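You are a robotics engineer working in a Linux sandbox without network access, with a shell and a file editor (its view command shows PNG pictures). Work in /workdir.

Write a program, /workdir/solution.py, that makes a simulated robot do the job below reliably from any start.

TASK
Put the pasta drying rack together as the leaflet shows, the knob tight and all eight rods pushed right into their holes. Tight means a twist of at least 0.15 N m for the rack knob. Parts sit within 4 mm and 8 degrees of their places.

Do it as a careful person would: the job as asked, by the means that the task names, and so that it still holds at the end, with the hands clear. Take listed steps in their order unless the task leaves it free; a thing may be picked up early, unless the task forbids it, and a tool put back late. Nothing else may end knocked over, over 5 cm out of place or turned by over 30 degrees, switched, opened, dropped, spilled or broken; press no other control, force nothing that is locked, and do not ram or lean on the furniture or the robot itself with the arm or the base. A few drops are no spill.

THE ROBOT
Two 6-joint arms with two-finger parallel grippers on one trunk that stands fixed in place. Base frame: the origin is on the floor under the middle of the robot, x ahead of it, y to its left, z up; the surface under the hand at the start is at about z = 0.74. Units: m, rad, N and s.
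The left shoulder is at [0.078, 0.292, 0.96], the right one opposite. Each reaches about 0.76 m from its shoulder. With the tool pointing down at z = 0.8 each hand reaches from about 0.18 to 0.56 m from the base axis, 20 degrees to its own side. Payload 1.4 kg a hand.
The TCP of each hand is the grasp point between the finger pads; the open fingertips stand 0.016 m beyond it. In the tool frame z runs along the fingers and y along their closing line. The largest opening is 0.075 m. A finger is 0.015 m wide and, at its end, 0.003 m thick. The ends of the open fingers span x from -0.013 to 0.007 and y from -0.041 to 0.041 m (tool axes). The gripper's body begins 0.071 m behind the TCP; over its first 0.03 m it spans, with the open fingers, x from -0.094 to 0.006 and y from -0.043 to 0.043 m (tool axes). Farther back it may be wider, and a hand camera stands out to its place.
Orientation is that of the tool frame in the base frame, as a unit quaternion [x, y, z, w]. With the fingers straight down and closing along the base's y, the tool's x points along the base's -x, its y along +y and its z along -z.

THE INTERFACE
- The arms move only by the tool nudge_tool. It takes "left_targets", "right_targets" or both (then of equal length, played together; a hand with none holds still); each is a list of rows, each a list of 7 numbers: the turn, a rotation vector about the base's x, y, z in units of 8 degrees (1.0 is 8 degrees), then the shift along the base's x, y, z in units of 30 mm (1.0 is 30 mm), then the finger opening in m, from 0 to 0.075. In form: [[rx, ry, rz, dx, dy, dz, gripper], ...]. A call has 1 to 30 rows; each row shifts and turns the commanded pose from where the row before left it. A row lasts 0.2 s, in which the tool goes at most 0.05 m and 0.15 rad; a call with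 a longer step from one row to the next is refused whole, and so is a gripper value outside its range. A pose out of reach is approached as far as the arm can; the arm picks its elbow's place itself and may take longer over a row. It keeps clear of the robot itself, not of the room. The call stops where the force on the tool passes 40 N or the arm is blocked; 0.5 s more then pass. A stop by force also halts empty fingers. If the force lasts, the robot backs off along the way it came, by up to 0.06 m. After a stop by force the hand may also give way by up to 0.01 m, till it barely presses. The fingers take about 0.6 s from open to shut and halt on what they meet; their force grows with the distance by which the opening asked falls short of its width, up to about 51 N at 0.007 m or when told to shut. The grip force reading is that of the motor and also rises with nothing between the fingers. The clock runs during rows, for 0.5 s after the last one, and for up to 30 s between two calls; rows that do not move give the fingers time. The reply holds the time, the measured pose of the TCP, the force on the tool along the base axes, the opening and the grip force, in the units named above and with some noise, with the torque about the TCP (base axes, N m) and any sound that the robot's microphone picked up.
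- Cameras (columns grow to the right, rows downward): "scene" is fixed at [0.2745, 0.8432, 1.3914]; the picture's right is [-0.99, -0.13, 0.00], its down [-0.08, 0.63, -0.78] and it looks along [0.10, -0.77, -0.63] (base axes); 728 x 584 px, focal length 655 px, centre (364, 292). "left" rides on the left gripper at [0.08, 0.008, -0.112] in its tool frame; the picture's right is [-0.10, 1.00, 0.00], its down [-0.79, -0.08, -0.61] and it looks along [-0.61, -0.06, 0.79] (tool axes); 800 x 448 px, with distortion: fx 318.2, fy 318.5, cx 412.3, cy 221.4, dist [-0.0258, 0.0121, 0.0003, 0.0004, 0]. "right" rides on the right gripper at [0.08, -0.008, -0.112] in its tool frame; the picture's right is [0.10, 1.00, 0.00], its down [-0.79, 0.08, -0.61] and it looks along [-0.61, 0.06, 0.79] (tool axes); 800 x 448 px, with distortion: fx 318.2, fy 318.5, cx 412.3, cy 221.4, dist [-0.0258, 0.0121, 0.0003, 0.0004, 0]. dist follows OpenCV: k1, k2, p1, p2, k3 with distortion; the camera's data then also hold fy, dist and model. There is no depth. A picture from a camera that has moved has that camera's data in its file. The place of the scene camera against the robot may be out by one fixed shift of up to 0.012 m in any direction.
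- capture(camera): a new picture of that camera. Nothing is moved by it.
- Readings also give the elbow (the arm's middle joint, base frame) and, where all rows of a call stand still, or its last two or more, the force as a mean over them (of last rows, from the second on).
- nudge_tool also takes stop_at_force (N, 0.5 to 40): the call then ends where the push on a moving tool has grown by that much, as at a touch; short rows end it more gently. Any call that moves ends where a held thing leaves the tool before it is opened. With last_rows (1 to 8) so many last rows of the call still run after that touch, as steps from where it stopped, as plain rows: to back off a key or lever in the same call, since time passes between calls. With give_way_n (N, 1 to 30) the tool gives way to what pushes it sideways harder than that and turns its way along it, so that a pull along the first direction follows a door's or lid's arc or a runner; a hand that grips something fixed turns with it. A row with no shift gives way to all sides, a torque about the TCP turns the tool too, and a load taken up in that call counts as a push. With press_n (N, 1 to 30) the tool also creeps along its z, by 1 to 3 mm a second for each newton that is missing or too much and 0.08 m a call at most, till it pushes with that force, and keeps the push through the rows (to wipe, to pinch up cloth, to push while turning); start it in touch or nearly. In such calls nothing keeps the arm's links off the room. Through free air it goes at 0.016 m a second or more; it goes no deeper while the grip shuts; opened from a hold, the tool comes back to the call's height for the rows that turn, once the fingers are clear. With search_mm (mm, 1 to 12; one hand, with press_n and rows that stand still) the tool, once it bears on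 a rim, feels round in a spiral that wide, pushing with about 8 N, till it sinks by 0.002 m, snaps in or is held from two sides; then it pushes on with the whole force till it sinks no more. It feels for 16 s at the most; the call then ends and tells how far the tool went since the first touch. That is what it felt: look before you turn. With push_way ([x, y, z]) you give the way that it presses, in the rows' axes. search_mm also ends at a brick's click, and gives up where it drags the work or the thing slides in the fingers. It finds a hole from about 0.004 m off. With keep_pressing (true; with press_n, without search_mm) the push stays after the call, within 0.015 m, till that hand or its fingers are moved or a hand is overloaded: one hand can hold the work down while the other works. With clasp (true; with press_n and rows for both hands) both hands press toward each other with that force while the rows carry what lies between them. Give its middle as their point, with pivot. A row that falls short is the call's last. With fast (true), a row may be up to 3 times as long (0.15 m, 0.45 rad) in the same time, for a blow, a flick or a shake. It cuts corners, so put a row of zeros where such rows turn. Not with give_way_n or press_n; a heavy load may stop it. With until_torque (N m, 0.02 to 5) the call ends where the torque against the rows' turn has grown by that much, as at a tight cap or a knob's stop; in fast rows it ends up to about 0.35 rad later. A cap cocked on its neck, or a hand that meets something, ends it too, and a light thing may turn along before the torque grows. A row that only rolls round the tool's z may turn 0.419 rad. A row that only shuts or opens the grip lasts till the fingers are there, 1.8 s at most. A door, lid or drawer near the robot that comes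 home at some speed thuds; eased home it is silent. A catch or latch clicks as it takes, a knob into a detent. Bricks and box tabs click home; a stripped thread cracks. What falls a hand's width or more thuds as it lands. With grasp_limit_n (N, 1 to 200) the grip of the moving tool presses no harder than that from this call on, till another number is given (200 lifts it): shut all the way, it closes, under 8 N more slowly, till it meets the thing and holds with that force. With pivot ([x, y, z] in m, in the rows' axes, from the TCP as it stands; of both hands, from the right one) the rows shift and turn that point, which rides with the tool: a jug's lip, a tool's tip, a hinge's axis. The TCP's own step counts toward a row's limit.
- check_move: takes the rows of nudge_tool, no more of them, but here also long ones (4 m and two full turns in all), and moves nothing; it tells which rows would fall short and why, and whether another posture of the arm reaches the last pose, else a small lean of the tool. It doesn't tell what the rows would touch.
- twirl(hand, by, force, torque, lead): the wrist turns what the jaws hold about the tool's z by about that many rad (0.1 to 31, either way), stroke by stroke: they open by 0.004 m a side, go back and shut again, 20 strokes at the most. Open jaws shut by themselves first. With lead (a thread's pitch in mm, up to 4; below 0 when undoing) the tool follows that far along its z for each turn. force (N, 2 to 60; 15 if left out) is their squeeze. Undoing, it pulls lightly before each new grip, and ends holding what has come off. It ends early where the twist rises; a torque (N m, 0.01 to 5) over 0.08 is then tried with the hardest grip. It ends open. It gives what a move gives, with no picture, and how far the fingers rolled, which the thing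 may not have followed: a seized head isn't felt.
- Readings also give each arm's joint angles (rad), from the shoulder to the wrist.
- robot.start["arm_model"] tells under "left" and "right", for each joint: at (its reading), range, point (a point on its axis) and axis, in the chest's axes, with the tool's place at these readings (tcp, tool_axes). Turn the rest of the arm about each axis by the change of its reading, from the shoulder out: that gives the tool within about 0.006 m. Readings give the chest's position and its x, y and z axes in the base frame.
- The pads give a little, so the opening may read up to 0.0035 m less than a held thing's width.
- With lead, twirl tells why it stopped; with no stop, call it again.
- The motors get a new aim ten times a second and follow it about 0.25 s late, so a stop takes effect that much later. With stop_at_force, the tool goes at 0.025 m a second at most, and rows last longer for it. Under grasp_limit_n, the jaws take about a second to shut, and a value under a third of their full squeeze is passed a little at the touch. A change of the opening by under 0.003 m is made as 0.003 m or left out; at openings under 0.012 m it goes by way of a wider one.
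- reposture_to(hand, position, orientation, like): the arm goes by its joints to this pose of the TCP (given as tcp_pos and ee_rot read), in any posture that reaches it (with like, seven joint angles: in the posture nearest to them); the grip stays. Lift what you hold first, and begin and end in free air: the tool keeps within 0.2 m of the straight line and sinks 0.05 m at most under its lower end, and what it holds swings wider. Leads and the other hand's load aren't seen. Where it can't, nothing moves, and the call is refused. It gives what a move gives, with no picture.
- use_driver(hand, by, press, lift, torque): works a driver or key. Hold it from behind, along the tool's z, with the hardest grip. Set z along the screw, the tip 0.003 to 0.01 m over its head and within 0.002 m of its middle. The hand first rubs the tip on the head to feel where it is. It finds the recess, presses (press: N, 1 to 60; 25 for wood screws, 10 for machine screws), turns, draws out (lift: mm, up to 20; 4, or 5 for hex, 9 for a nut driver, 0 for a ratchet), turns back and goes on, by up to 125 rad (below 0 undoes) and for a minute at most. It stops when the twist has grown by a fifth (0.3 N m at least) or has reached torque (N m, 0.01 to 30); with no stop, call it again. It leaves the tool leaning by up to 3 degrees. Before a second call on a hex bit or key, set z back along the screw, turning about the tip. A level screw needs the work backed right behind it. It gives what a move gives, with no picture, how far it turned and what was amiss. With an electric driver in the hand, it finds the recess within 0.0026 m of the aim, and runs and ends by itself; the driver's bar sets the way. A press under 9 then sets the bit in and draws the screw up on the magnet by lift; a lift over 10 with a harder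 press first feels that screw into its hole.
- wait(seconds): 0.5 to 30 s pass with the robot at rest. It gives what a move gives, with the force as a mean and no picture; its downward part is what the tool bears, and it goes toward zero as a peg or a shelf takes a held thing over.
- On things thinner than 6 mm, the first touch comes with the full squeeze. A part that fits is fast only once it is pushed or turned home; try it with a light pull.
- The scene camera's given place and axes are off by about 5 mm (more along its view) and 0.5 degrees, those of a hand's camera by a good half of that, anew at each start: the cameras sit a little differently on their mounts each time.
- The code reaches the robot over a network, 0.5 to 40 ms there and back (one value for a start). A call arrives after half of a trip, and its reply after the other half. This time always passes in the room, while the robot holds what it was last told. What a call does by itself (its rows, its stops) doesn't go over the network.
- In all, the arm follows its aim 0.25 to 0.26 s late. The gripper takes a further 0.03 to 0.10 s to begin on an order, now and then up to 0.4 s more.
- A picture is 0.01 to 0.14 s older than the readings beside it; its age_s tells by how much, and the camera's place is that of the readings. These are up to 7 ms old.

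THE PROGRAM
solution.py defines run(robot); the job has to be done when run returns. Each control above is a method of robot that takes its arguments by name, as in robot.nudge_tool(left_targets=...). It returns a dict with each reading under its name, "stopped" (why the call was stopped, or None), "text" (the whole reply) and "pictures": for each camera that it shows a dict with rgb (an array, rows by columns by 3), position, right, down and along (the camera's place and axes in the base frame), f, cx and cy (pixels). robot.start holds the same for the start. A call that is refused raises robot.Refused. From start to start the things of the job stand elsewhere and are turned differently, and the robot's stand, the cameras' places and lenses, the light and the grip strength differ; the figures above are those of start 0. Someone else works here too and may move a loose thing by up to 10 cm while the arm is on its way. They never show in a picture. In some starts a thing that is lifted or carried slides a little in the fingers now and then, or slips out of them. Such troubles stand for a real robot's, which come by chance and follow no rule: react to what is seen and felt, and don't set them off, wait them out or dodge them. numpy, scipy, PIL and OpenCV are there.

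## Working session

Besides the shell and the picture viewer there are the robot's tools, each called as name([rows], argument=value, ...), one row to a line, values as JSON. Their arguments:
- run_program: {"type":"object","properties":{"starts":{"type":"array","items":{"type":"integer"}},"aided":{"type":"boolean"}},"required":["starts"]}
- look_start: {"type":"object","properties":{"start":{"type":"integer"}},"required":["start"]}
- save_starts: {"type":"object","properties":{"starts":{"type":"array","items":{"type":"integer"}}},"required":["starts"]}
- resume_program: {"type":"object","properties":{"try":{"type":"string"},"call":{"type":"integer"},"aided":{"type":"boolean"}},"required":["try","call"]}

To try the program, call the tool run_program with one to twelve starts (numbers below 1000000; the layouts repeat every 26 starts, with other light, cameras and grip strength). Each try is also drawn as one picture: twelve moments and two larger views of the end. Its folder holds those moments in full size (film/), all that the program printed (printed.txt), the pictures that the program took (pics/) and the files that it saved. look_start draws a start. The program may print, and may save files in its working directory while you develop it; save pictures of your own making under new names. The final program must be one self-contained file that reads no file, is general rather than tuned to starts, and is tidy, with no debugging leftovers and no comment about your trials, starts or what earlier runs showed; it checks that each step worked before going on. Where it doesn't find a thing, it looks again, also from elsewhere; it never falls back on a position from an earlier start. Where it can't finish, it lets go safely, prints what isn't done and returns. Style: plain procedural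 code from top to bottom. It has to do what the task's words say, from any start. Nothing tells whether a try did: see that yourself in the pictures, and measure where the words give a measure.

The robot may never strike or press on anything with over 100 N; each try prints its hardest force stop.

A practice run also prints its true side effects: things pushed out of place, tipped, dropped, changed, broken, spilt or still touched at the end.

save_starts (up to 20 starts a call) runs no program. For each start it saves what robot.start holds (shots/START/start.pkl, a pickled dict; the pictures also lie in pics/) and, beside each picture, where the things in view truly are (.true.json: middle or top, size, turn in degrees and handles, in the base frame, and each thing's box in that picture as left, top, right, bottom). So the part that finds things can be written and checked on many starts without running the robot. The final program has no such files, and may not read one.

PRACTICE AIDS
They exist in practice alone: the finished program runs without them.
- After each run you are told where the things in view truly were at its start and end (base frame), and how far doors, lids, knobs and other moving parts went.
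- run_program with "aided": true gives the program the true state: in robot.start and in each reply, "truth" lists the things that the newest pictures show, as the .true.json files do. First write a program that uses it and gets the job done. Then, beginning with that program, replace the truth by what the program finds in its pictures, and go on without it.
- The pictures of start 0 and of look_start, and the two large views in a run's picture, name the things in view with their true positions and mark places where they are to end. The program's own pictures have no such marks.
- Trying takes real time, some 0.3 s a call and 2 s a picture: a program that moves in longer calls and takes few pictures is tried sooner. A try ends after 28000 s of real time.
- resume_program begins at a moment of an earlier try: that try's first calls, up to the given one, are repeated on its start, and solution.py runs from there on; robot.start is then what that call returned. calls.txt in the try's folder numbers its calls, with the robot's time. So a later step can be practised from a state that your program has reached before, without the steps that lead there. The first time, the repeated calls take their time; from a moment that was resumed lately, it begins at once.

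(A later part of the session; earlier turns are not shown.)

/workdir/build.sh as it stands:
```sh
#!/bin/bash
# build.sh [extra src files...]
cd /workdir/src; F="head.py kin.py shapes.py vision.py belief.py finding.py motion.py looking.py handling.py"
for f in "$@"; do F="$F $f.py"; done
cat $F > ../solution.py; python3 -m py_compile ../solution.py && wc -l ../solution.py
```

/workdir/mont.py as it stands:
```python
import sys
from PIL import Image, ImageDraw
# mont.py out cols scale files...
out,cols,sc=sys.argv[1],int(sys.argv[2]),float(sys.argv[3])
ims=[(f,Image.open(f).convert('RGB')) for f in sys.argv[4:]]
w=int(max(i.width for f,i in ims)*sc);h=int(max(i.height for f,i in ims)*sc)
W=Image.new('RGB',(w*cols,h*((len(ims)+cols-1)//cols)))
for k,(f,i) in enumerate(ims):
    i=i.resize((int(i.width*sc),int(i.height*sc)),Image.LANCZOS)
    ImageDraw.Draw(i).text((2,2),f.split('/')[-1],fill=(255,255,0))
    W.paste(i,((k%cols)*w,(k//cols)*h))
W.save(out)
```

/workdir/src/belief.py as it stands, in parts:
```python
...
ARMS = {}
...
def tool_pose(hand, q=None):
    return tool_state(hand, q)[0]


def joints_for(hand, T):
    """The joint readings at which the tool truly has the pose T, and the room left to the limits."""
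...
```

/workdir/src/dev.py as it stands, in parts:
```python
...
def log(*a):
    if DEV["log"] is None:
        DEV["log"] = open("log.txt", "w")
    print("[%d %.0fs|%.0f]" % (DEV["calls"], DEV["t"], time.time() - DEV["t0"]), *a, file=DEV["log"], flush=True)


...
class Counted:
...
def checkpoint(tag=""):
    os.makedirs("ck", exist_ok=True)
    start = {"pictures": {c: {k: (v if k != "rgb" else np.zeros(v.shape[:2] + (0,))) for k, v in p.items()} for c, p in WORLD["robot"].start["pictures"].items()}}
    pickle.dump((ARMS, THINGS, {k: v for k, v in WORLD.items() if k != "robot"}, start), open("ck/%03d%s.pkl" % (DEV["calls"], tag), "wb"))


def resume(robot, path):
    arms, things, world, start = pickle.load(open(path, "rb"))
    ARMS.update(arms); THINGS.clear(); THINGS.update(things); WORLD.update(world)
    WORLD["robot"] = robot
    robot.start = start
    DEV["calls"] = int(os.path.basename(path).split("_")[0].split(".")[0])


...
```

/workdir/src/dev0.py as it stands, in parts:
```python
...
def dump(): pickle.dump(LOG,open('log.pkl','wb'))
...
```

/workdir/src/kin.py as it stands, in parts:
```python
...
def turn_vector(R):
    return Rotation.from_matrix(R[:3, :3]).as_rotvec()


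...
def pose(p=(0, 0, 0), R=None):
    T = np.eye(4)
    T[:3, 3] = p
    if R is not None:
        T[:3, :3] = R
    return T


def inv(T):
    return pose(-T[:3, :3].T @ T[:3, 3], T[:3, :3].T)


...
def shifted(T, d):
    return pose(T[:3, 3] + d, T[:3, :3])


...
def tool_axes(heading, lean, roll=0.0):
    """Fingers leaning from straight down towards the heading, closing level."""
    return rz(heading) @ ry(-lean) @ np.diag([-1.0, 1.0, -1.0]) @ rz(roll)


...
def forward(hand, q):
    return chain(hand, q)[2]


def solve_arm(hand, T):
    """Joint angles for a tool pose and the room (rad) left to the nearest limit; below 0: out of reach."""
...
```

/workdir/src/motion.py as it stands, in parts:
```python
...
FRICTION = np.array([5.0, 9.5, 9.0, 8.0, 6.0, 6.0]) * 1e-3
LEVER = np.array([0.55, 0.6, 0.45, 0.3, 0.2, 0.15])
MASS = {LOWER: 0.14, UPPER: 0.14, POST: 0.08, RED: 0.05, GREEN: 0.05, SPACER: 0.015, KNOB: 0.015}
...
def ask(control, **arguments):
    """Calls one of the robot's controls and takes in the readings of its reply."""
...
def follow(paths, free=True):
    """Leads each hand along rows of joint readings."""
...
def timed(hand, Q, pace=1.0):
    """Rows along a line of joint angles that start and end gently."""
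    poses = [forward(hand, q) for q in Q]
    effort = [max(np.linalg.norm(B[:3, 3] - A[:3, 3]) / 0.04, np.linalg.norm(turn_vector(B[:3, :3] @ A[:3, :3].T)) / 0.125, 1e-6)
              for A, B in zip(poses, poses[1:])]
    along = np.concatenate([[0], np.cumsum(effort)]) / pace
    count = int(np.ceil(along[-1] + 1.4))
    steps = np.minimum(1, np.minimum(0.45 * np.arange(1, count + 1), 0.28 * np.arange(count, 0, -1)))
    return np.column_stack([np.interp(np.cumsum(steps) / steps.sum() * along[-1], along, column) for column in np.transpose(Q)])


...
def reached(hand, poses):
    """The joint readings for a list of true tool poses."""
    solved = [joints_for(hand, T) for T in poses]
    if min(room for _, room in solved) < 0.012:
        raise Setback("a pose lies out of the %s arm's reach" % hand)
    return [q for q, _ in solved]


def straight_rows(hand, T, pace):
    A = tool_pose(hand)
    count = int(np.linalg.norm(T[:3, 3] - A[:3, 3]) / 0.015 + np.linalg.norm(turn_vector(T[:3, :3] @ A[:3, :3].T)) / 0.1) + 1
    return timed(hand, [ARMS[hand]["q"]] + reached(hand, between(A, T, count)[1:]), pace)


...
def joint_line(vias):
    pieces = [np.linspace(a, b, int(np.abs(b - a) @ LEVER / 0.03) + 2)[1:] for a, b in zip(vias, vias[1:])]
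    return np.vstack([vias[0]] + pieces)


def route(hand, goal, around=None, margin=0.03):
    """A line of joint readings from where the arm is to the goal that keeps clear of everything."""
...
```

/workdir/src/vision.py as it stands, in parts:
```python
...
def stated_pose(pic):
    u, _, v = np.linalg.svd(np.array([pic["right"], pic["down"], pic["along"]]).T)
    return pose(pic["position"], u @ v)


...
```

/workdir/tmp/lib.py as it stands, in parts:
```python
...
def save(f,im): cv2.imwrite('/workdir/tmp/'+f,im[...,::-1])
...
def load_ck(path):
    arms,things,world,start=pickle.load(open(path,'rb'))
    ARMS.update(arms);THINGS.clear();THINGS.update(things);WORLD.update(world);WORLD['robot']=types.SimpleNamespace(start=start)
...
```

View /workdir/runs/012_start0/ov/126_left.jpg

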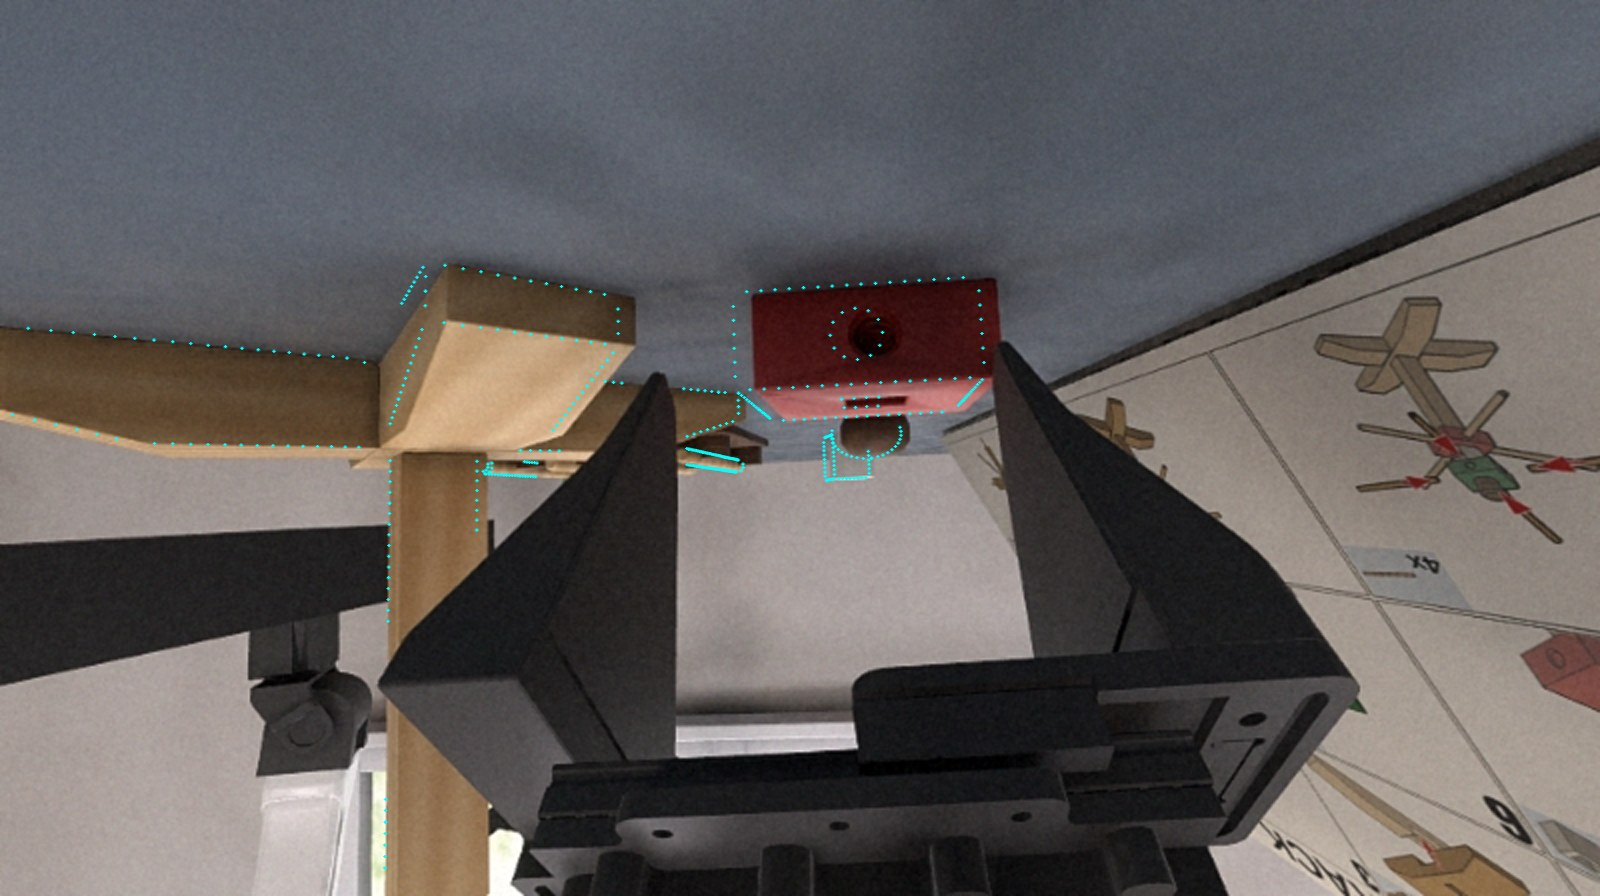

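```bash
cd /workdir/runs/012_start0; ls film pics; cat pics/*left.json | tr -d '\n ' | cut -c1-900; python3 /workdir/mont.py /workdir/tmp/m.png 2 1.0 film/11*.png ov/128_scene.jpg 2>&1 | tail -1
```

```text
film:
00_146s.png
01_146s.png
02_154s.png
03_154s.png
04_154s.png
05_154s.png
06_159s.png
07_159s.png
08_159s.png
09_159s.png
10_159s.png
11_159s.png

pics:
150_left.json
150_left.png
154_left.json
154_left.png
156_scene.json
156_scene.png
{"position":[0.5819,0.2389,0.8022],"right":[0.9971,-0.0744,-0.0148],"down":[0.0059,-0.1168,0.9931],"along":[-0.0757,-0.9904,-0.116],"f":318.2,"cx":412.3,"cy":221.4,"fy":318.5,"dist":[-0.0258,0.0121,0.0003,0.0004,0],"model":"radial","age_s":0.021}{"position":[0.5813,0.2391,0.7899],"right":[0.9969,-0.0743,-0.0248],"down":[0.0158,-0.119,0.9928],"along":[-0.0768,-0.9902,-0.1174],"f":318.2,"cx":412.3,"cy":221.4,"fy":318.5,"dist":[-0.0258,0.0121,0.0003,0.0004,0],"model":"radial","age_s":0.031}
```

```bash
cd /workdir; cat > tmp/p1.py <<'E'
exec(open('/workdir/tmp/lib.py').read())
load_ck('/workdir/runs/011_start0/ck/122_m.pkl')
aim=ARMS['left']['aim'].copy(); q2=np.array([0.207, 1.349, 0.574, 1.107, 0.784, -1.283])
A=forward('left',aim);B=forward('left',q2)
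print((B[:3,3]-A[:3,3])*1e3,np.degrees(turn_vector(B[:3,:3]@A[:3,:3].T)))
print(ARMS['left']['lag'].T*1e3, ARMS['left']['errors'][:6])
load_ck('/workdir/runs/011_start0/ck/119_m.pkl')
print('start',ARMS['left']['q'],ARMS['left']['aim'],ARMS['left']['lag'].T*1e3)
ARMS['right']['q']=joints_for('right',pose([0.3, -0.42, 1.0], tool_axes(-0.2, 0.25)))[0]
Q=timed('left',route('left',np.array([.207,1.316,.6,1.08,.78,-1.283])))
for q in Q: print(q, forward('left',q)[:3,3])
E
OMP_NUM_THREADS=1 python3 tmp/p1.py; tail -12 runs/010_start0/log.txt
```

```text
[ -3.359   0.806 -14.447] [ 0.989  1.654 -0.014]
[[  0.119 -27.672  38.705 -36.839  -6.364   2.004]
 [  3.068   9.238   3.6     3.2     4.421   3.823]] [-0.003  0.011  0.005 -0.085 -0.018  0.016]
start [ 0.538  0.371  2.78  -1.428  1.347 -0.059] [ 0.541  0.36   2.788 -1.442  1.348 -0.064] [[ 4.775  1.71   1.853 -9.291  4.552 -1.127]
 [ 2.878 13.017  5.539  5.108  4.006  3.92 ]]
[ 0.52   0.318  2.773 -1.321  1.321 -0.106] [0.387 0.071 0.88 ]
[ 0.48   0.207  2.757 -1.098  1.267 -0.204] [0.386 0.084 0.878]
[ 0.434  0.074  2.739 -0.832  1.202 -0.321] [0.379 0.1   0.879]
[ 0.383 -0.068  2.717 -0.542  1.131 -0.448] [0.365 0.119 0.883]
[ 0.348 -0.012  2.563 -0.312  1.08  -0.578] [0.381 0.122 0.881]
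[ 0.312  0.049  2.397 -0.066  1.025 -0.716] [0.395 0.128 0.884]
[ 0.272  0.114  2.218  0.2    0.966 -0.866] [0.405 0.134 0.892]
[ 0.235  0.2    2.023  0.456  0.91  -1.008] [0.417 0.14  0.903]
[ 0.231  0.374  1.802  0.553  0.89  -1.051] [0.455 0.13  0.899]
[ 0.226  0.557  1.568  0.655  0.868 -1.096] [0.492 0.121 0.888]
[ 0.221  0.751  1.32   0.764  0.846 -1.144] [0.525 0.113 0.868]
[ 0.216  0.957  1.058  0.879  0.822 -1.194] [0.552 0.107 0.84 ]
[ 0.212  1.135  0.83   0.979  0.801 -1.238] [0.568 0.103 0.812]
[ 0.209  1.256  0.677  1.046  0.787 -1.268] [0.574 0.102 0.791]
[ 0.207  1.316  0.6    1.08   0.78  -1.283] [0.576 0.101 0.78 ]
[107 138s|54] want 6.7 [ 0.4 -0.8 11.7] [ 0.2 -0.9 -0.3] [-2.9, 1.3, 4.3]
[108 139s|55] want 2.7 [ 1.4 -0.6 11.3] [ 0.3 -1.5 -0.3] [-1.6, 1.7, 3.5]
[109 140s|57] want -1.3 [ 2.8 -0.5 11.1] [ 0.5 -2.3 -0.4] [-2.7, 1.3, 3.6]
[110 141s|58] want -5.3 [ 3.9 -0.7 11. ] [ 0.6 -3.1 -0.5] [-2.2, 0.4, 4.6]
[111 142s|59] want -9.3 [ 4.8 -0.8 10.7] [ 0.6 -3.7 -0.6] [-3.0, 2.4, 4.9]
[112 143s|61] want -13.3 [ 6.1 -0.7 10.4] [ 0.8 -4.7 -0.6] [-4.9, 2.7, 7.2]
[113 143s|62] measure right 0.2s PO 0.43/0.0 UP 0.37/0.1 LO 0.24/0.1 KN 0.56/0.1 RE 0.95/0.1 r8 0.86/0.1
[113 143s|62] other [ 6.1 -0.7 10.4] [ 0.8 -4.7 -0.6]
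[117 146s|66] measure right 0.2s PO 0.33/0.0 UP 0.49/0.1 LO 0.24/0.1 KN 0.64/0.2 RE 0.95/0.1 r8 0.85/0.1
[117 146s|66] lies [ 6.9 -1.1 13.3] [ 0.9 -5.4 -0.7]
[118 146s|67] measure left 0.0s PO 0.41/0.0
[118 146s|67] lies [ 6.9 -1.1 13.3] [ 0.9 -5.4 -0.7]
```

```bash
cd /workdir/runs/012_start0; python3 - <<'E'
import cv2,numpy as np
ims=[cv2.imread('film/'+f) for f in ('02_154s.png','05_154s.png','06_159s.png')]
print([i.shape for i in ims], np.abs(ims[0].astype(int)-ims[1]).mean(), np.abs(ims[1].astype(int)-ims[2]).mean())
h,w=ims[0].shape[:2]
c=[cv2.resize(i[int(h*.1):int(h*.65),0:int(w*.55)],None,fx=2*728/w*0.65,fy=2*728/w*0.65) for i in ims]
cv2.imwrite('/workdir/tmp/m.png',np.hstack(c))
E
```

```text
[(400, 640, 3), (400, 640, 3), (400, 640, 3)] 0.0 4.6180546875
```

View /workdir/tmp/m.png

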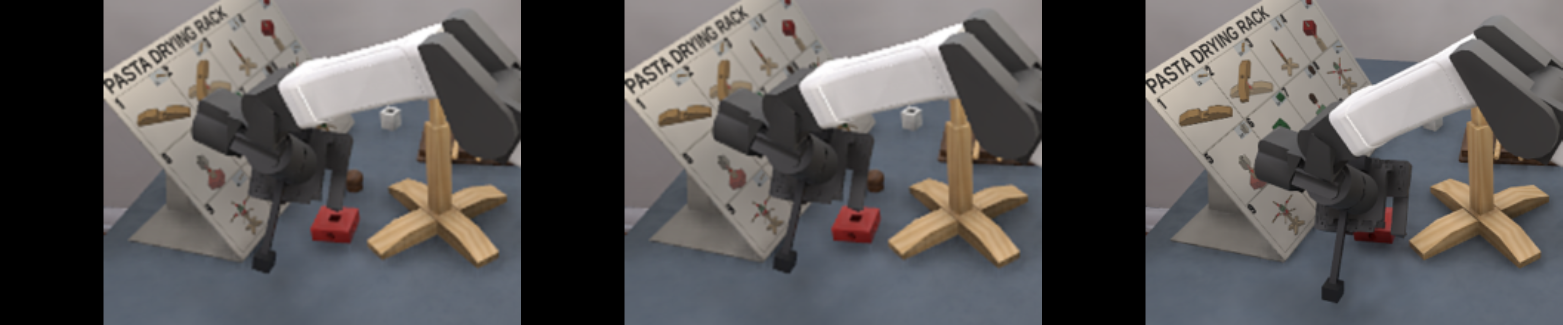

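```bash
cd /workdir; cat > src/x5.py <<'E'
def run(robot):
    robot=Counted(robot)
    resume(robot,'/workdir/runs/011_start0/ck/122_m.pkl')
    out=[]
    for k in range(9):
        r=robot.capture(camera='left'); out.append((r.get('t'),r['pictures']['left'],r['text']))
        log(r.get('t'),r['pictures']['left']['position'],r['pictures']['left']['age_s'],r['text'][:200])
    pickle.dump(out,open('burst.pkl','wb'))
E
./build.sh dev xlib x5
```

```text
1770 ../solution.py
```

resume_program(try="011_start0", call=121)

```text
start 0: the program ran to its end; ended at 155 s after 9 calls; force stops 0; side effects: none; picture: runs/013_start0/film.png
truly, at the start (base frame, m): lower foot bar middle [0.451, 0.032, 0.754], turned -89.0 degrees; upper foot bar middle [0.254, -0.001, 0.754], turned 103.0 degrees; rack post middle [0.493, 0.236, 0.753], turned -76.0 degrees; red hub middle [0.571, 0.059, 0.752], turned -180.0 degrees; white spacer middle [0.557, -0.266, 0.757], turned 160.0 degrees; green hub middle [0.369, 0.117, 0.752], turned 152.0 degrees; drying rod middle [0.384, 0.4, 0.759], turned -77.0 degrees; drying rod middle [0.425, 0.41, 0.759], turned -77.0 degrees; drying rod middle [0.466, 0.42, 0.759], turned -77.0 degrees; drying rod middle [0.507, 0.429, 0.759], turned -77.0 degrees; drying rod middle [0.336, -0.217, 0.759], turned -86.0 degrees; drying rod middle [0.378, -0.214, 0.759], turned -86.0 degrees; drying rod middle [0.421, -0.211, 0.759], turned -86.0 degrees; drying rod middle [0.463, -0.209, 0.759], turned -86.0 degrees; rack knob middle [0.573, -0.055, 0.756], turned -94.0 degrees; rod rest middle [0.4, -0.213, 0.75], turned -86.0 degrees
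truly, at the end (base frame, m): lower foot bar middle [0.416, 0.02, 0.754], turned -135.0 degrees; upper foot bar middle [0.416, 0.02, 0.754], turned 135.0 degrees; rack post middle [0.415, 0.02, 0.876], turned -135.0 degrees; red hub middle [0.571, 0.059, 0.752], turned -180.0 degrees; white spacer middle [0.557, -0.266, 0.757], turned 160.0 degrees; green hub middle [0.3, -0.389, 0.752], turned 163.0 degrees; drying rod middle [0.384, 0.4, 0.759], turned -77.0 degrees; drying rod middle [0.425, 0.41, 0.759], turned -77.0 degrees; drying rod middle [0.466, 0.42, 0.759], turned -77.0 degrees; drying rod middle [0.507, 0.429, 0.759], turned -77.0 degrees; drying rod middle [0.336, -0.217, 0.759], turned -86.0 degrees; drying rod middle [0.378, -0.214, 0.759], turned -86.0 degrees; drying rod middle [0.421, -0.211, 0.759], turned -86.0 degrees; drying rod middle [0.463, -0.209, 0.759], turned -86.0 degrees; rack knob middle [0.573, -0.055, 0.756], turned -94.0 degrees; leaflet middle [0.751, -0.07, 0.873], turned -98.0 degrees
```

```bash
cd /workdir; cat runs/013_start0/log.txt | cut -c1-250; cat runs/013_start0/calls.txt | tail -10; cat > tmp/p2.py <<'E'
exec(open('/workdir/tmp/lib.py').read())
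import copy
out=pickle.load(open('/workdir/runs/013_start0/burst.pkl','rb'))
ims=[]
for t,p,_ in out:
    ims.append(cv2.resize(p['rgb'],None,fx=.6,fy=.6))
save('m.png',np.vstack([np.hstack(ims[i:i+3]) for i in (0,3,6)]))
load_ck('/workdir/runs/011_start0/ck/122_m.pkl')
for t,p,_ in out:
    T=stated_pose(p)@inv(ARMS['left']['mount']); print(solve_arm('left',T)[0])
E
python3 tmp/p2.py
```

```text
[123 0s|5] None [0.58 0.24 0.8 ] 0.021 taken
[124 0s|6] None [0.58 0.24 0.8 ] 0.025 taken
[125 0s|7] None [0.58 0.24 0.8 ] 0.018 taken
[126 0s|7] None [0.58 0.24 0.8 ] 0.025 taken
[127 0s|8] None [0.58 0.24 0.8 ] 0.018 taken
[128 0s|9] None [0.58 0.24 0.79] 0.045 taken
[129 0s|9] None [0.58 0.24 0.79] 0.019 taken
[130 0s|10] None [0.58 0.24 0.79] 0.045 taken
[131 0s|10] None [0.58 0.24 0.79] 0.029 taken
121 154.4 s nudge_tool
122 154.5 s capture
123 154.5 s capture
124 154.6 s capture
125 154.6 s capture
126 154.7 s capture
127 154.8 s capture
128 154.8 s capture
129 154.9 s capture
130 154.9 s capture
[ 0.206  1.309  0.603  1.108  0.782 -1.281]
[ 0.206  1.316  0.597  1.113  0.782 -1.282]
[ 0.206  1.32   0.596  1.111  0.782 -1.281]
[ 0.207  1.325  0.591  1.111  0.782 -1.281]
[ 0.207  1.332  0.587  1.112  0.782 -1.28 ]
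[ 0.206  1.34   0.584  1.113  0.782 -1.281]
[ 0.206  1.341  0.584  1.114  0.782 -1.281]
[ 0.207  1.341  0.585  1.115  0.782 -1.281]
[ 0.206  1.34   0.588  1.114  0.782 -1.281]
```

View /workdir/tmp/m.png

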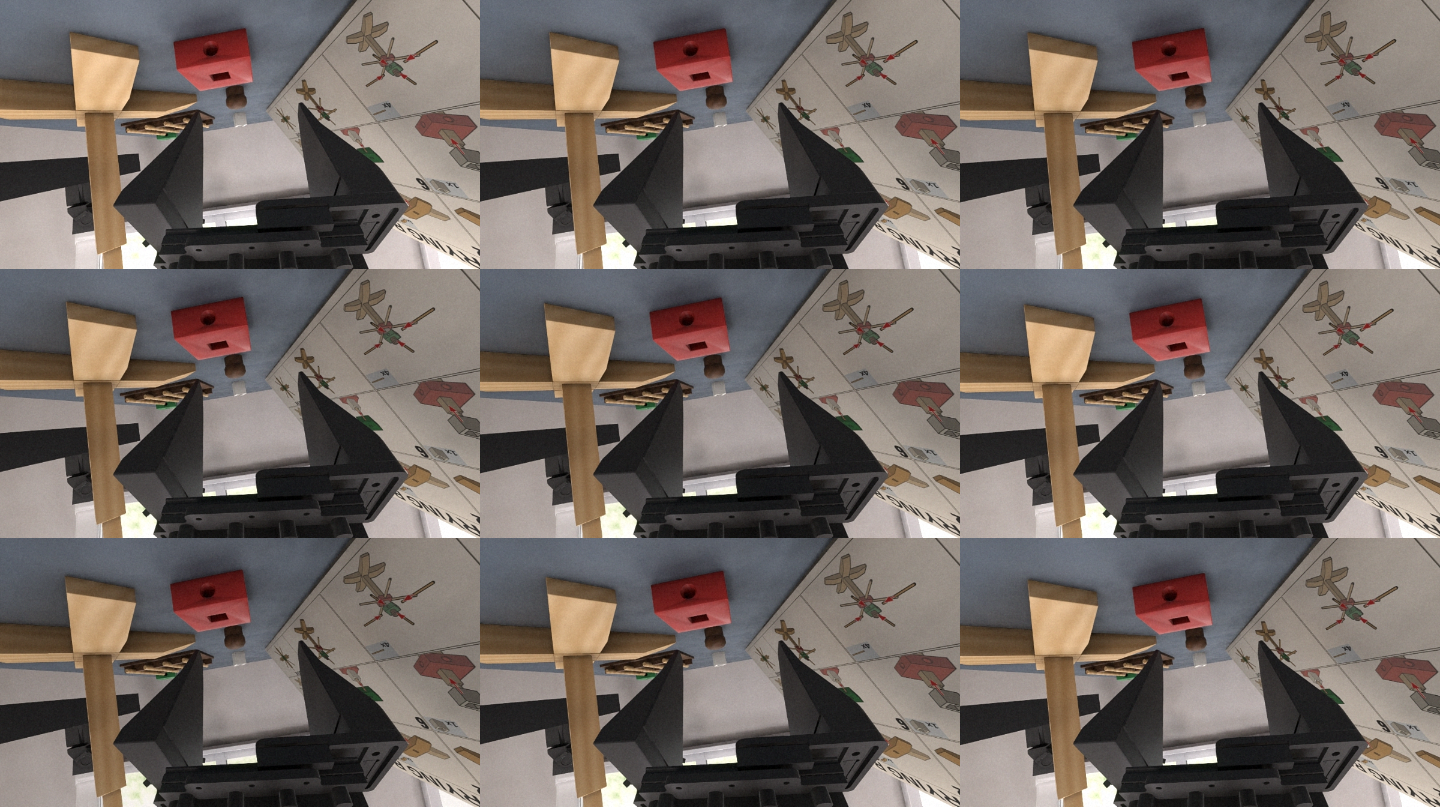

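```bash
cd /workdir; cat > src/x5.py <<'E'
def run(robot):
    print(robot.start['text'])
    robot=Counted(robot)
    resume(robot,'/workdir/runs/011_start0/ck/122_m.pkl')
    out=[]
    def cap(c='left'):
        r=robot.capture(camera=c); out.append((r.get('t'),r['pictures'][c],r['text']))
        log(c,np.array(r['pictures'][c]['position'])*1e3,r['pictures'][c]['age_s'])
    cap(); time.sleep(1); cap(); time.sleep(3); cap()
    r=robot.check_move(left_targets=[[0,0,0,0,0,0,.075]]); log(r['text']); cap()
    r=ask('nudge_tool',left_targets=[[0,0,0,0,0,0,.075]]); log(r['text']); cap()
    r=ask('wait',seconds=.5); log(r['text']); cap()
    pickle.dump(out,open('burst.pkl','wb'))
E
./build.sh dev xlib x5
```

```text
1775 ../solution.py
```

resume_program(try="011_start0", call=121)

```text
start 0: the program ran to its end; ended at 161 s after 9 calls; force stops 0; side effects: none; picture: runs/014_start0/film.png
truly, at the start (base frame, m): lower foot bar middle [0.451, 0.032, 0.754], turned -89.0 degrees; upper foot bar middle [0.254, -0.001, 0.754], turned 103.0 degrees; rack post middle [0.493, 0.236, 0.753], turned -76.0 degrees; red hub middle [0.571, 0.059, 0.752], turned -180.0 degrees; white spacer middle [0.557, -0.266, 0.757], turned 160.0 degrees; green hub middle [0.369, 0.117, 0.752], turned 152.0 degrees; drying rod middle [0.384, 0.4, 0.759], turned -77.0 degrees; drying rod middle [0.425, 0.41, 0.759], turned -77.0 degrees; drying rod middle [0.466, 0.42, 0.759], turned -77.0 degrees; drying rod middle [0.507, 0.429, 0.759], turned -77.0 degrees; drying rod middle [0.336, -0.217, 0.759], turned -86.0 degrees; drying rod middle [0.378, -0.214, 0.759], turned -86.0 degrees; drying rod middle [0.421, -0.211, 0.759], turned -86.0 degrees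; drying rod middle [0.463, -0.209, 0.759], turned -86.0 degrees; rack knob middle [0.573, -0.055, 0.756], turned -94.0 degrees; rod rest middle [0.4, -0.213, 0.75], turned -86.0 degrees
truly, at the end (base frame, m): lower foot bar middle [0.416, 0.02, 0.754], turned -135.0 degrees; upper foot bar middle [0.416, 0.02, 0.754], turned 135.0 degrees; rack post middle [0.415, 0.02, 0.876], turned -135.0 degrees; red hub middle [0.571, 0.059, 0.752], turned -180.0 degrees; white spacer middle [0.557, -0.266, 0.757], turned 160.0 degrees; green hub middle [0.3, -0.389, 0.752], turned 163.0 degrees; drying rod middle [0.384, 0.4, 0.759], turned -77.0 degrees; drying rod middle [0.425, 0.41, 0.759], turned -77.0 degrees; drying rod middle [0.466, 0.42, 0.759], turned -77.0 degrees; drying rod middle [0.507, 0.429, 0.759], turned -77.0 degrees; drying rod middle [0.336, -0.217, 0.759], turned -86.0 degrees; drying rod middle [0.378, -0.214, 0.759], turned -86.0 degrees; drying rod middle [0.421, -0.211, 0.759], turned -86.0 degrees; drying rod middle [0.463, -0.209, 0.759], turned -86.0 degrees; rack knob middle [0.573, -0.055, 0.756], turned -94.0 degrees; leaflet middle [0.751, -0.07, 0.873], turned -98.0 degrees
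t: 154.4
left_tcp_pos: [0.5722, 0.1023, 0.7817]
left_ee_rot: [0.642, 0.661, -0.299, 0.246]
left_wrist_force: [-5.9, 0.0, -0.4]
left_moment: [0.01, 0.04, 0.03]
left_grip_width: 0.075
left_gripper_force: 0.1
left_joint angles: [0.208, 1.316, 0.0, 0.588, 1.112, 0.784, -1.283]
left_elbow: [0.33, 0.2431, 1.0271]
right_tcp_pos: [0.2895, -0.4267, 1.0007]
right_ee_rot: [0.132, 0.981, -0.029, 0.136]
right_wrist_force: [-0.5, 0.9, -0.1]
right_moment: [0.02, -0.04, 0.02]
right_grip_width: 0.0596
right_gripper_force: 0.1
right_joint angles: [-0.496, -0.127, 0.0, 1.85, 1.141, 1.527, -0.223]
right_elbow: [0.048, -0.2938, 1.222]
left joints allow a turn about the tool's z of: [0.698, -0.175]
chest position: [-0.0001, -0.0, 0.9601]
chest axes: [[1.0, 0.0, 0.0], [0.0, 1.0, 0.0], [0.0, 0.0, 1.0]]
```

```bash
cd /workdir; grep -v "^right_\|^chest\|elbow\|grip" runs/014_start0/log.txt | cut -c1-250; cat runs/014_start0/calls.txt | tail -10; cat > tmp/p2.py <<'E'
exec(open('/workdir/tmp/lib.py').read())
out=pickle.load(open('/workdir/runs/014_start0/burst.pkl','rb'))
ims=[]
for t,p,_ in out:
    ims.append(cv2.resize(p['rgb'],None,fx=.6,fy=.6))
save('m.png',np.vstack([np.hstack(ims[i:i+3]) for i in (0,3)]))
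load_ck('/workdir/runs/011_start0/ck/122_m.pkl')
for t,p,_ in out:
    T=stated_pose(p)@inv(ARMS['left']['mount']); print(solve_arm('left',T)[0])
E
python3 tmp/p2.py
```

```text
[123 0s|5] left [581.9 239.  802.7] 0.021
[124 0s|7] left [581.7 239.1 791. ] 0.027
[125 0s|13] left [581.  239.3 790. ] 0.027
[126 0s|13] TEXT check_move every row is in reach
[126 0s|13] every row is in reach
[127 0s|14] left [581.  239.3 790. ] 0.05
[128 159s|14] t: 159.4
left_tcp_pos: [0.5707, 0.1028, 0.7686]
left_ee_rot: [0.64, 0.664, -0.303, 0.241]
left_wrist_force: [8.6, -2.1, -1.2]
left_mean force: [8.25, -1.39, -1.49]
left_moment: [0.07, 0.05, 0.0]
left_joint angles: [0.206, 1.347, 0.0, 0.576, 1.107, 0.784, -1.283]
left joints allow a turn about the tool's z of: [0.698, -0.175]
[129 159s|15] left [581.  239.3 790.1] 0.032
[130 160s|16] t: 160.5
left_tcp_pos: [0.5707, 0.1028, 0.7686]
left_ee_rot: [0.64, 0.664, -0.303, 0.241]
left_wrist_force: [8.3, -1.1, -2.2]
left_mean force: [8.09, -0.91, -1.8]
left_moment: [0.03, 0.07, 0.01]
left_joint angles: [0.206, 1.347, 0.0, 0.576, 1.107, 0.784, -1.283]
[131 160s|17] left [581.  239.4 790.1] 0.034
121 154.4 s nudge_tool
122 154.5 s capture
123 155.5 s capture
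124 158.6 s capture
125 158.7 s check_move
126 158.7 s capture
127 159.4 s nudge_tool
128 159.5 s capture
129 160.5 s wait
130 160.6 s capture
[ 0.206  1.309  0.603  1.108  0.782 -1.281]
[ 0.206  1.34   0.588  1.101  0.782 -1.282]
[ 0.206  1.337  0.598  1.095  0.782 -1.281]
[ 0.206  1.337  0.598  1.095  0.782 -1.281]
[ 0.206  1.337  0.598  1.096  0.782 -1.281]
[ 0.206  1.336  0.599  1.095  0.782 -1.281]
```

View /workdir/tmp/m.png

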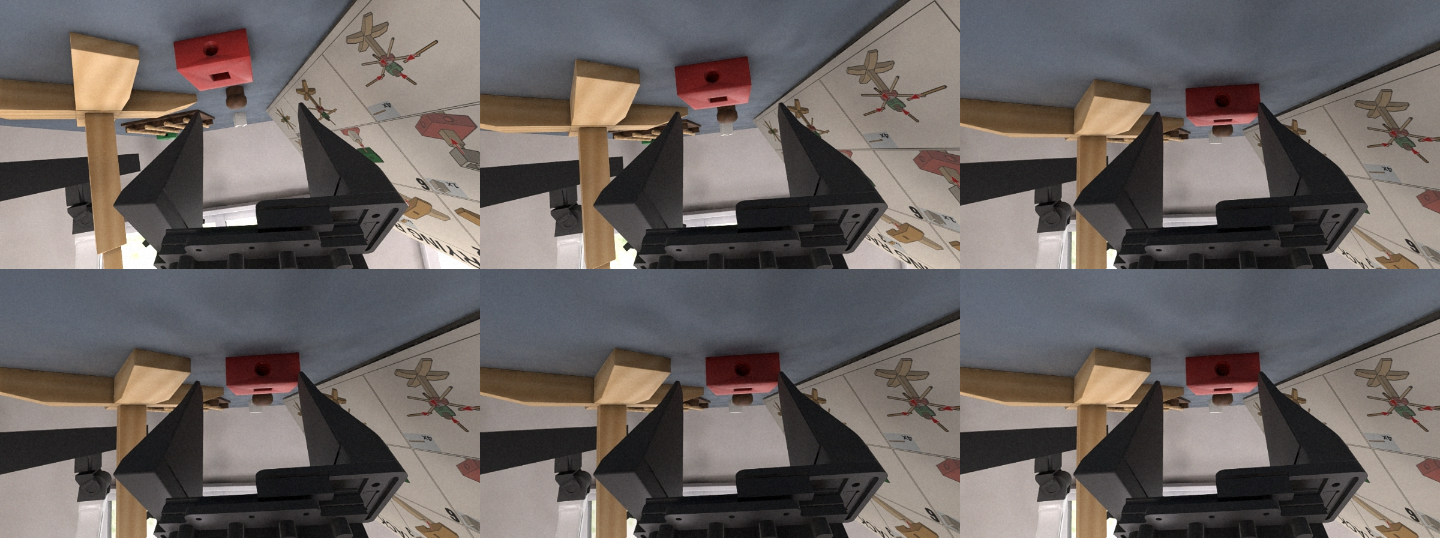

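```bash
cd /workdir; cat > src/x5.py <<'E'
def run(robot):
    robot=Counted(robot)
    resume(robot,'/workdir/runs/011_start0/ck/122_m.pkl')
    out=[]
    def burst(tag):
        for pause in (0,0.55,0.55,0.75,1.5,2.0):
            time.sleep(pause)
            r=robot.capture(camera='left'); out.append((tag,pause,r['pictures']['left'],ARMS['left']['q'].copy(),ARMS['left']['aim'].copy()))
        r=ask('wait',seconds=.5); log(tag,ARMS['left']['q'].round(3).tolist(),(1e3*(ARMS['left']['aim']-ARMS['left']['q'])).round())
        checkpoint('_'+tag)
    ask('wait',seconds=3)
    ARMS['left']['lag'][:,0]=[0,-.005,0,-.005,0,0]; ARMS['left']['lag'][:,1]=FRICTION
    H=tool_pose('left')
    follow({'left':straight_rows('left',shifted(H,[0,0,.05]),.5)},False); burst('up50')
    A=pose([.36,.2,1.0],tool_axes(-.3,.15))
    def tr(T): follow({'left':timed('left',route('left',reached('left',[T])[0]))},False)
    def jm(d): follow({'left':timed('left',joint_line([ARMS['left']['q'],ARMS['left']['q']+d]))},False)
    tr(A); burst('toA')
    jm(np.array([0,0,0,0,0,.9])); burst('j6')
    jm(np.array([0,0,0,0,0,-.9])); 
    jm(np.array([0,0,0,-.6,0,0])); burst('j4-')
    jm(np.array([0,0,0,.6,0,0])); burst('j4+')
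    jm(np.array([-.4,0,0,0,0,0])); burst('j1')
    tr(pose([.55,.25,.86],tool_axes(-.5,.7))); burst('far')
    follow({'left':straight_rows('left',shifted(tool_pose('left'),[0,0,-.03]),.25)},False); burst('down30')
    tr(A); burst('toA2')
    pickle.dump(out,open('burst.pkl','wb'))
E
./build.sh dev xlib x5
```

```text
1789 ../solution.py
```

resume_program(try="011_start0", call=121)

```text
start 0: the program crashed; ended at 170 s after 10 calls; force stops 0; side effects: none; picture: runs/015_start0/film.png
truly, at the start (base frame, m): lower foot bar middle [0.451, 0.032, 0.754], turned -89.0 degrees; upper foot bar middle [0.254, -0.001, 0.754], turned 103.0 degrees; rack post middle [0.493, 0.236, 0.753], turned -76.0 degrees; red hub middle [0.571, 0.059, 0.752], turned -180.0 degrees; white spacer middle [0.557, -0.266, 0.757], turned 160.0 degrees; green hub middle [0.369, 0.117, 0.752], turned 152.0 degrees; drying rod middle [0.384, 0.4, 0.759], turned -77.0 degrees; drying rod middle [0.425, 0.41, 0.759], turned -77.0 degrees; drying rod middle [0.466, 0.42, 0.759], turned -77.0 degrees; drying rod middle [0.507, 0.429, 0.759], turned -77.0 degrees; drying rod middle [0.336, -0.217, 0.759], turned -86.0 degrees; drying rod middle [0.378, -0.214, 0.759], turned -86.0 degrees; drying rod middle [0.421, -0.211, 0.759], turned -86.0 degrees; drying rod middle [0.463, -0.209, 0.759], turned -86.0 degrees; rack knob middle [0.573, -0.055, 0.756], turned -94.0 degrees; rod rest middle [0.4, -0.213, 0.75], turned -86.0 degrees
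truly, at the end (base frame, m): lower foot bar middle [0.416, 0.02, 0.754], turned -135.0 degrees; upper foot bar middle [0.416, 0.02, 0.754], turned 135.0 degrees; rack post middle [0.415, 0.02, 0.876], turned -135.0 degrees; red hub middle [0.571, 0.059, 0.752], turned -180.0 degrees; white spacer middle [0.557, -0.266, 0.757], turned 160.0 degrees; green hub middle [0.3, -0.389, 0.752], turned 163.0 degrees; drying rod middle [0.384, 0.4, 0.759], turned -77.0 degrees; drying rod middle [0.425, 0.41, 0.759], turned -77.0 degrees; drying rod middle [0.466, 0.42, 0.759], turned -77.0 degrees; drying rod middle [0.507, 0.429, 0.759], turned -77.0 degrees; drying rod middle [0.336, -0.217, 0.759], turned -86.0 degrees; drying rod middle [0.378, -0.214, 0.759], turned -86.0 degrees; drying rod middle [0.421, -0.211, 0.759], turned -86.0 degrees; drying rod middle [0.463, -0.209, 0.759], turned -86.0 degrees; rack knob middle [0.573, -0.055, 0.756], turned -94.0 degrees; rod rest middle [0.445, 0.415, 0.75], turned -77.0 degrees
Traceback (most recent call last):
  File "solution.py", line 1780, in run
    tr(A); burst('toA')
    ~~^^^
  File "solution.py", line 1778, in tr
    def tr(T): follow({'left':timed('left',route('left',reached('left',[T])[0]))},False)
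               ~~~~~~^^^^^^^^^^^^^^^^^^^^^^^^^^^^^^^^^^^^^^^^^^^^^^^^^^^^^^^^^^^^^^^^^^^
  File "solution.py", line 1126, in follow
    raise Setback("a move was stopped: %s" % reply["stopped"])
<run_path>.Setback: a move was stopped: stopped in row 13 (left hand): the arm was blocked; the commanded pose is now the measured one
```

```bash
cd /workdir; cat runs/015_start0/log.txt | cut -c1-400; ls runs/015_start0/film; python3 mont.py tmp/m.png 2 1.2 runs/015_start0/film/0[89]* runs/015_start0/film/1*
```

```text
[131 166s|22] up50 [0.205, 1.35, 0.408, 1.292, 0.782, -1.283] [ -2. -15.  -5.  -1.  -4.  -2.]
[131 166s|22] route left to [354. 202. 999.] 0.0s 54 gap 36
[132 170s|25] STOPPED nudge_tool stopped in row 13 (left hand): the arm was blocked; the commanded pose is now the measured one
[132 170s|25] TEXT nudge_tool stops so far: 1 | stopped in row 13 (left hand): the arm was blocked; the commanded pose is now the measured one
00_146s.png
01_146s.png
02_154s.png
03_154s.png
04_154s.png
05_154s.png
06_163s.png
07_163s.png
08_163s.png
09_163s.png
10_170s.png
11_170s.png
```

View /workdir/tmp/m.png

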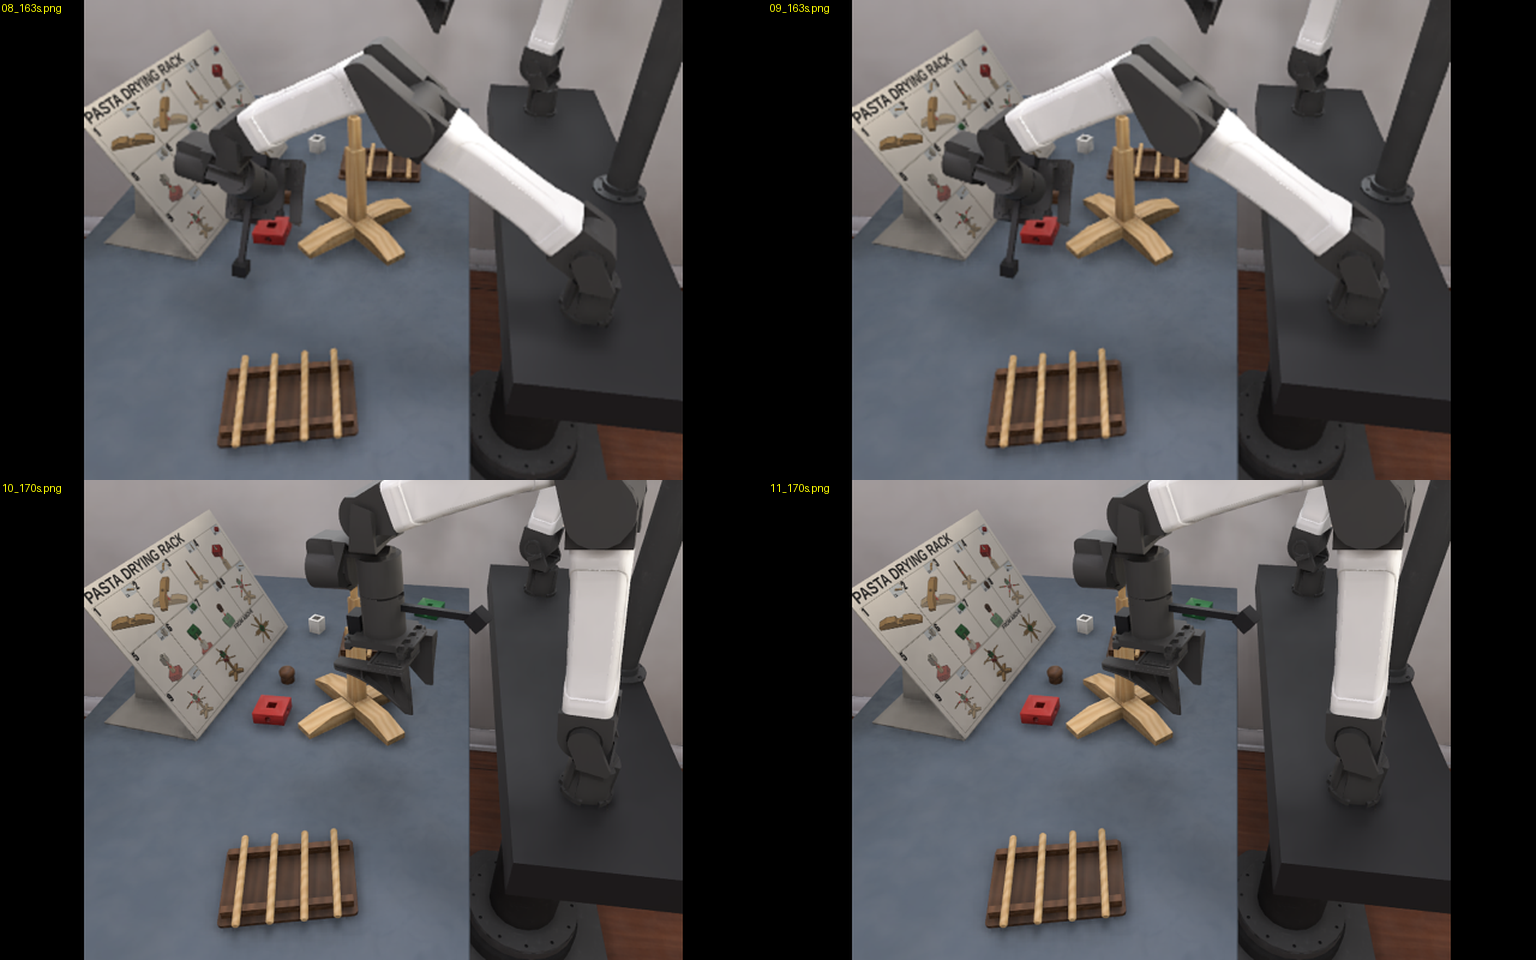

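```bash
cd /workdir; python3 - <<'E'
import re
s=open('src/motion.py').read()
s=s.replace('''    effort = [max(np.linalg.norm(B[:3, 3] - A[:3, 3]) / 0.04, np.linalg.norm(turn_vector(B[:3, :3] @ A[:3, :3].T)) / 0.125, 1e-6)
              for A, B in zip(poses, poses[1:])]''','''    effort = [max(np.linalg.norm(B[:3, 3] - A[:3, 3]) / 0.04, np.linalg.norm(turn_vector(B[:3, :3] @ A[:3, :3].T)) / 0.125,
                  np.abs(step / JOINT_STEP).max(), 1e-6) for A, B, step in zip(poses, poses[1:], np.diff(Q, axis=0))]''')
s=s.replace('''LEVER = np''','''JOINT_STEP = np.array([0.1, 0.1, 0.12, 0.12, 0.125, 0.15])
LEVER = np''')
open('src/motion.py','w').write(s)
s=open('src/x5.py').read()
s=s.replace("checkpoint('_'+tag)","checkpoint('_'+tag); pickle.dump(out,open('burst.pkl','wb'))")
s=s.replace("    tr(A); burst('toA2')","""    tr(A); burst('toA2')
    JOINT_STEP[:]=9
    tr(pose([.55,.25,.86],tool_axes(-.5,.7))); burst('farfast')
    tr(A); burst('toAfast')""")
open('src/x5.py','w').write(s)
E
./build.sh dev xlib x5
```

```text
1793 ../solution.py
```

resume_program(try="011_start0", call=121)

```text
start 0: the program crashed; ended at 170 s after 10 calls; force stops 0; side effects: none; picture: runs/016_start0/film.png
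truly, at the start (base frame, m): lower foot bar middle [0.451, 0.032, 0.754], turned -89.0 degrees; upper foot bar middle [0.254, -0.001, 0.754], turned 103.0 degrees; rack post middle [0.493, 0.236, 0.753], turned -76.0 degrees; red hub middle [0.571, 0.059, 0.752], turned -180.0 degrees; white spacer middle [0.557, -0.266, 0.757], turned 160.0 degrees; green hub middle [0.369, 0.117, 0.752], turned 152.0 degrees; drying rod middle [0.384, 0.4, 0.759], turned -77.0 degrees; drying rod middle [0.425, 0.41, 0.759], turned -77.0 degrees; drying rod middle [0.466, 0.42, 0.759], turned -77.0 degrees; drying rod middle [0.507, 0.429, 0.759], turned -77.0 degrees; drying rod middle [0.336, -0.217, 0.759], turned -86.0 degrees; drying rod middle [0.378, -0.214, 0.759], turned -86.0 degrees; drying rod middle [0.421, -0.211, 0.759], turned -86.0 degrees; drying rod middle [0.463, -0.209, 0.759], turned -86.0 degrees; rack knob middle [0.573, -0.055, 0.756], turned -94.0 degrees; rod rest middle [0.4, -0.213, 0.75], turned -86.0 degrees
truly, at the end (base frame, m): lower foot bar middle [0.416, 0.02, 0.754], turned -135.0 degrees; upper foot bar middle [0.416, 0.02, 0.754], turned 135.0 degrees; rack post middle [0.415, 0.02, 0.876], turned -135.0 degrees; red hub middle [0.571, 0.059, 0.752], turned -180.0 degrees; white spacer middle [0.557, -0.266, 0.757], turned 160.0 degrees; green hub middle [0.3, -0.389, 0.752], turned 163.0 degrees; drying rod middle [0.384, 0.4, 0.759], turned -77.0 degrees; drying rod middle [0.425, 0.41, 0.759], turned -77.0 degrees; drying rod middle [0.466, 0.42, 0.759], turned -77.0 degrees; drying rod middle [0.507, 0.429, 0.759], turned -77.0 degrees; drying rod middle [0.336, -0.217, 0.759], turned -86.0 degrees; drying rod middle [0.378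, -0.214, 0.759], turned -86.0 degrees; drying rod middle [0.421, -0.211, 0.759], turned -86.0 degrees; drying rod middle [0.463, -0.209, 0.759], turned -86.0 degrees; rack knob middle [0.573, -0.055, 0.756], turned -94.0 degrees; rod rest middle [0.445, 0.415, 0.75], turned -77.0 degrees
Traceback (most recent call last):
  File "solution.py", line 1781, in run
    tr(A); burst('toA')
    ~~^^^
  File "solution.py", line 1779, in tr
    def tr(T): follow({'left':timed('left',route('left',reached('left',[T])[0]))},False)
               ~~~~~~^^^^^^^^^^^^^^^^^^^^^^^^^^^^^^^^^^^^^^^^^^^^^^^^^^^^^^^^^^^^^^^^^^^
  File "solution.py", line 1127, in follow
    raise Setback("a move was stopped: %s" % reply["stopped"])
<run_path>.Setback: a move was stopped: stopped in row 13 (left hand): the arm was blocked; the commanded pose is now the measured one
```

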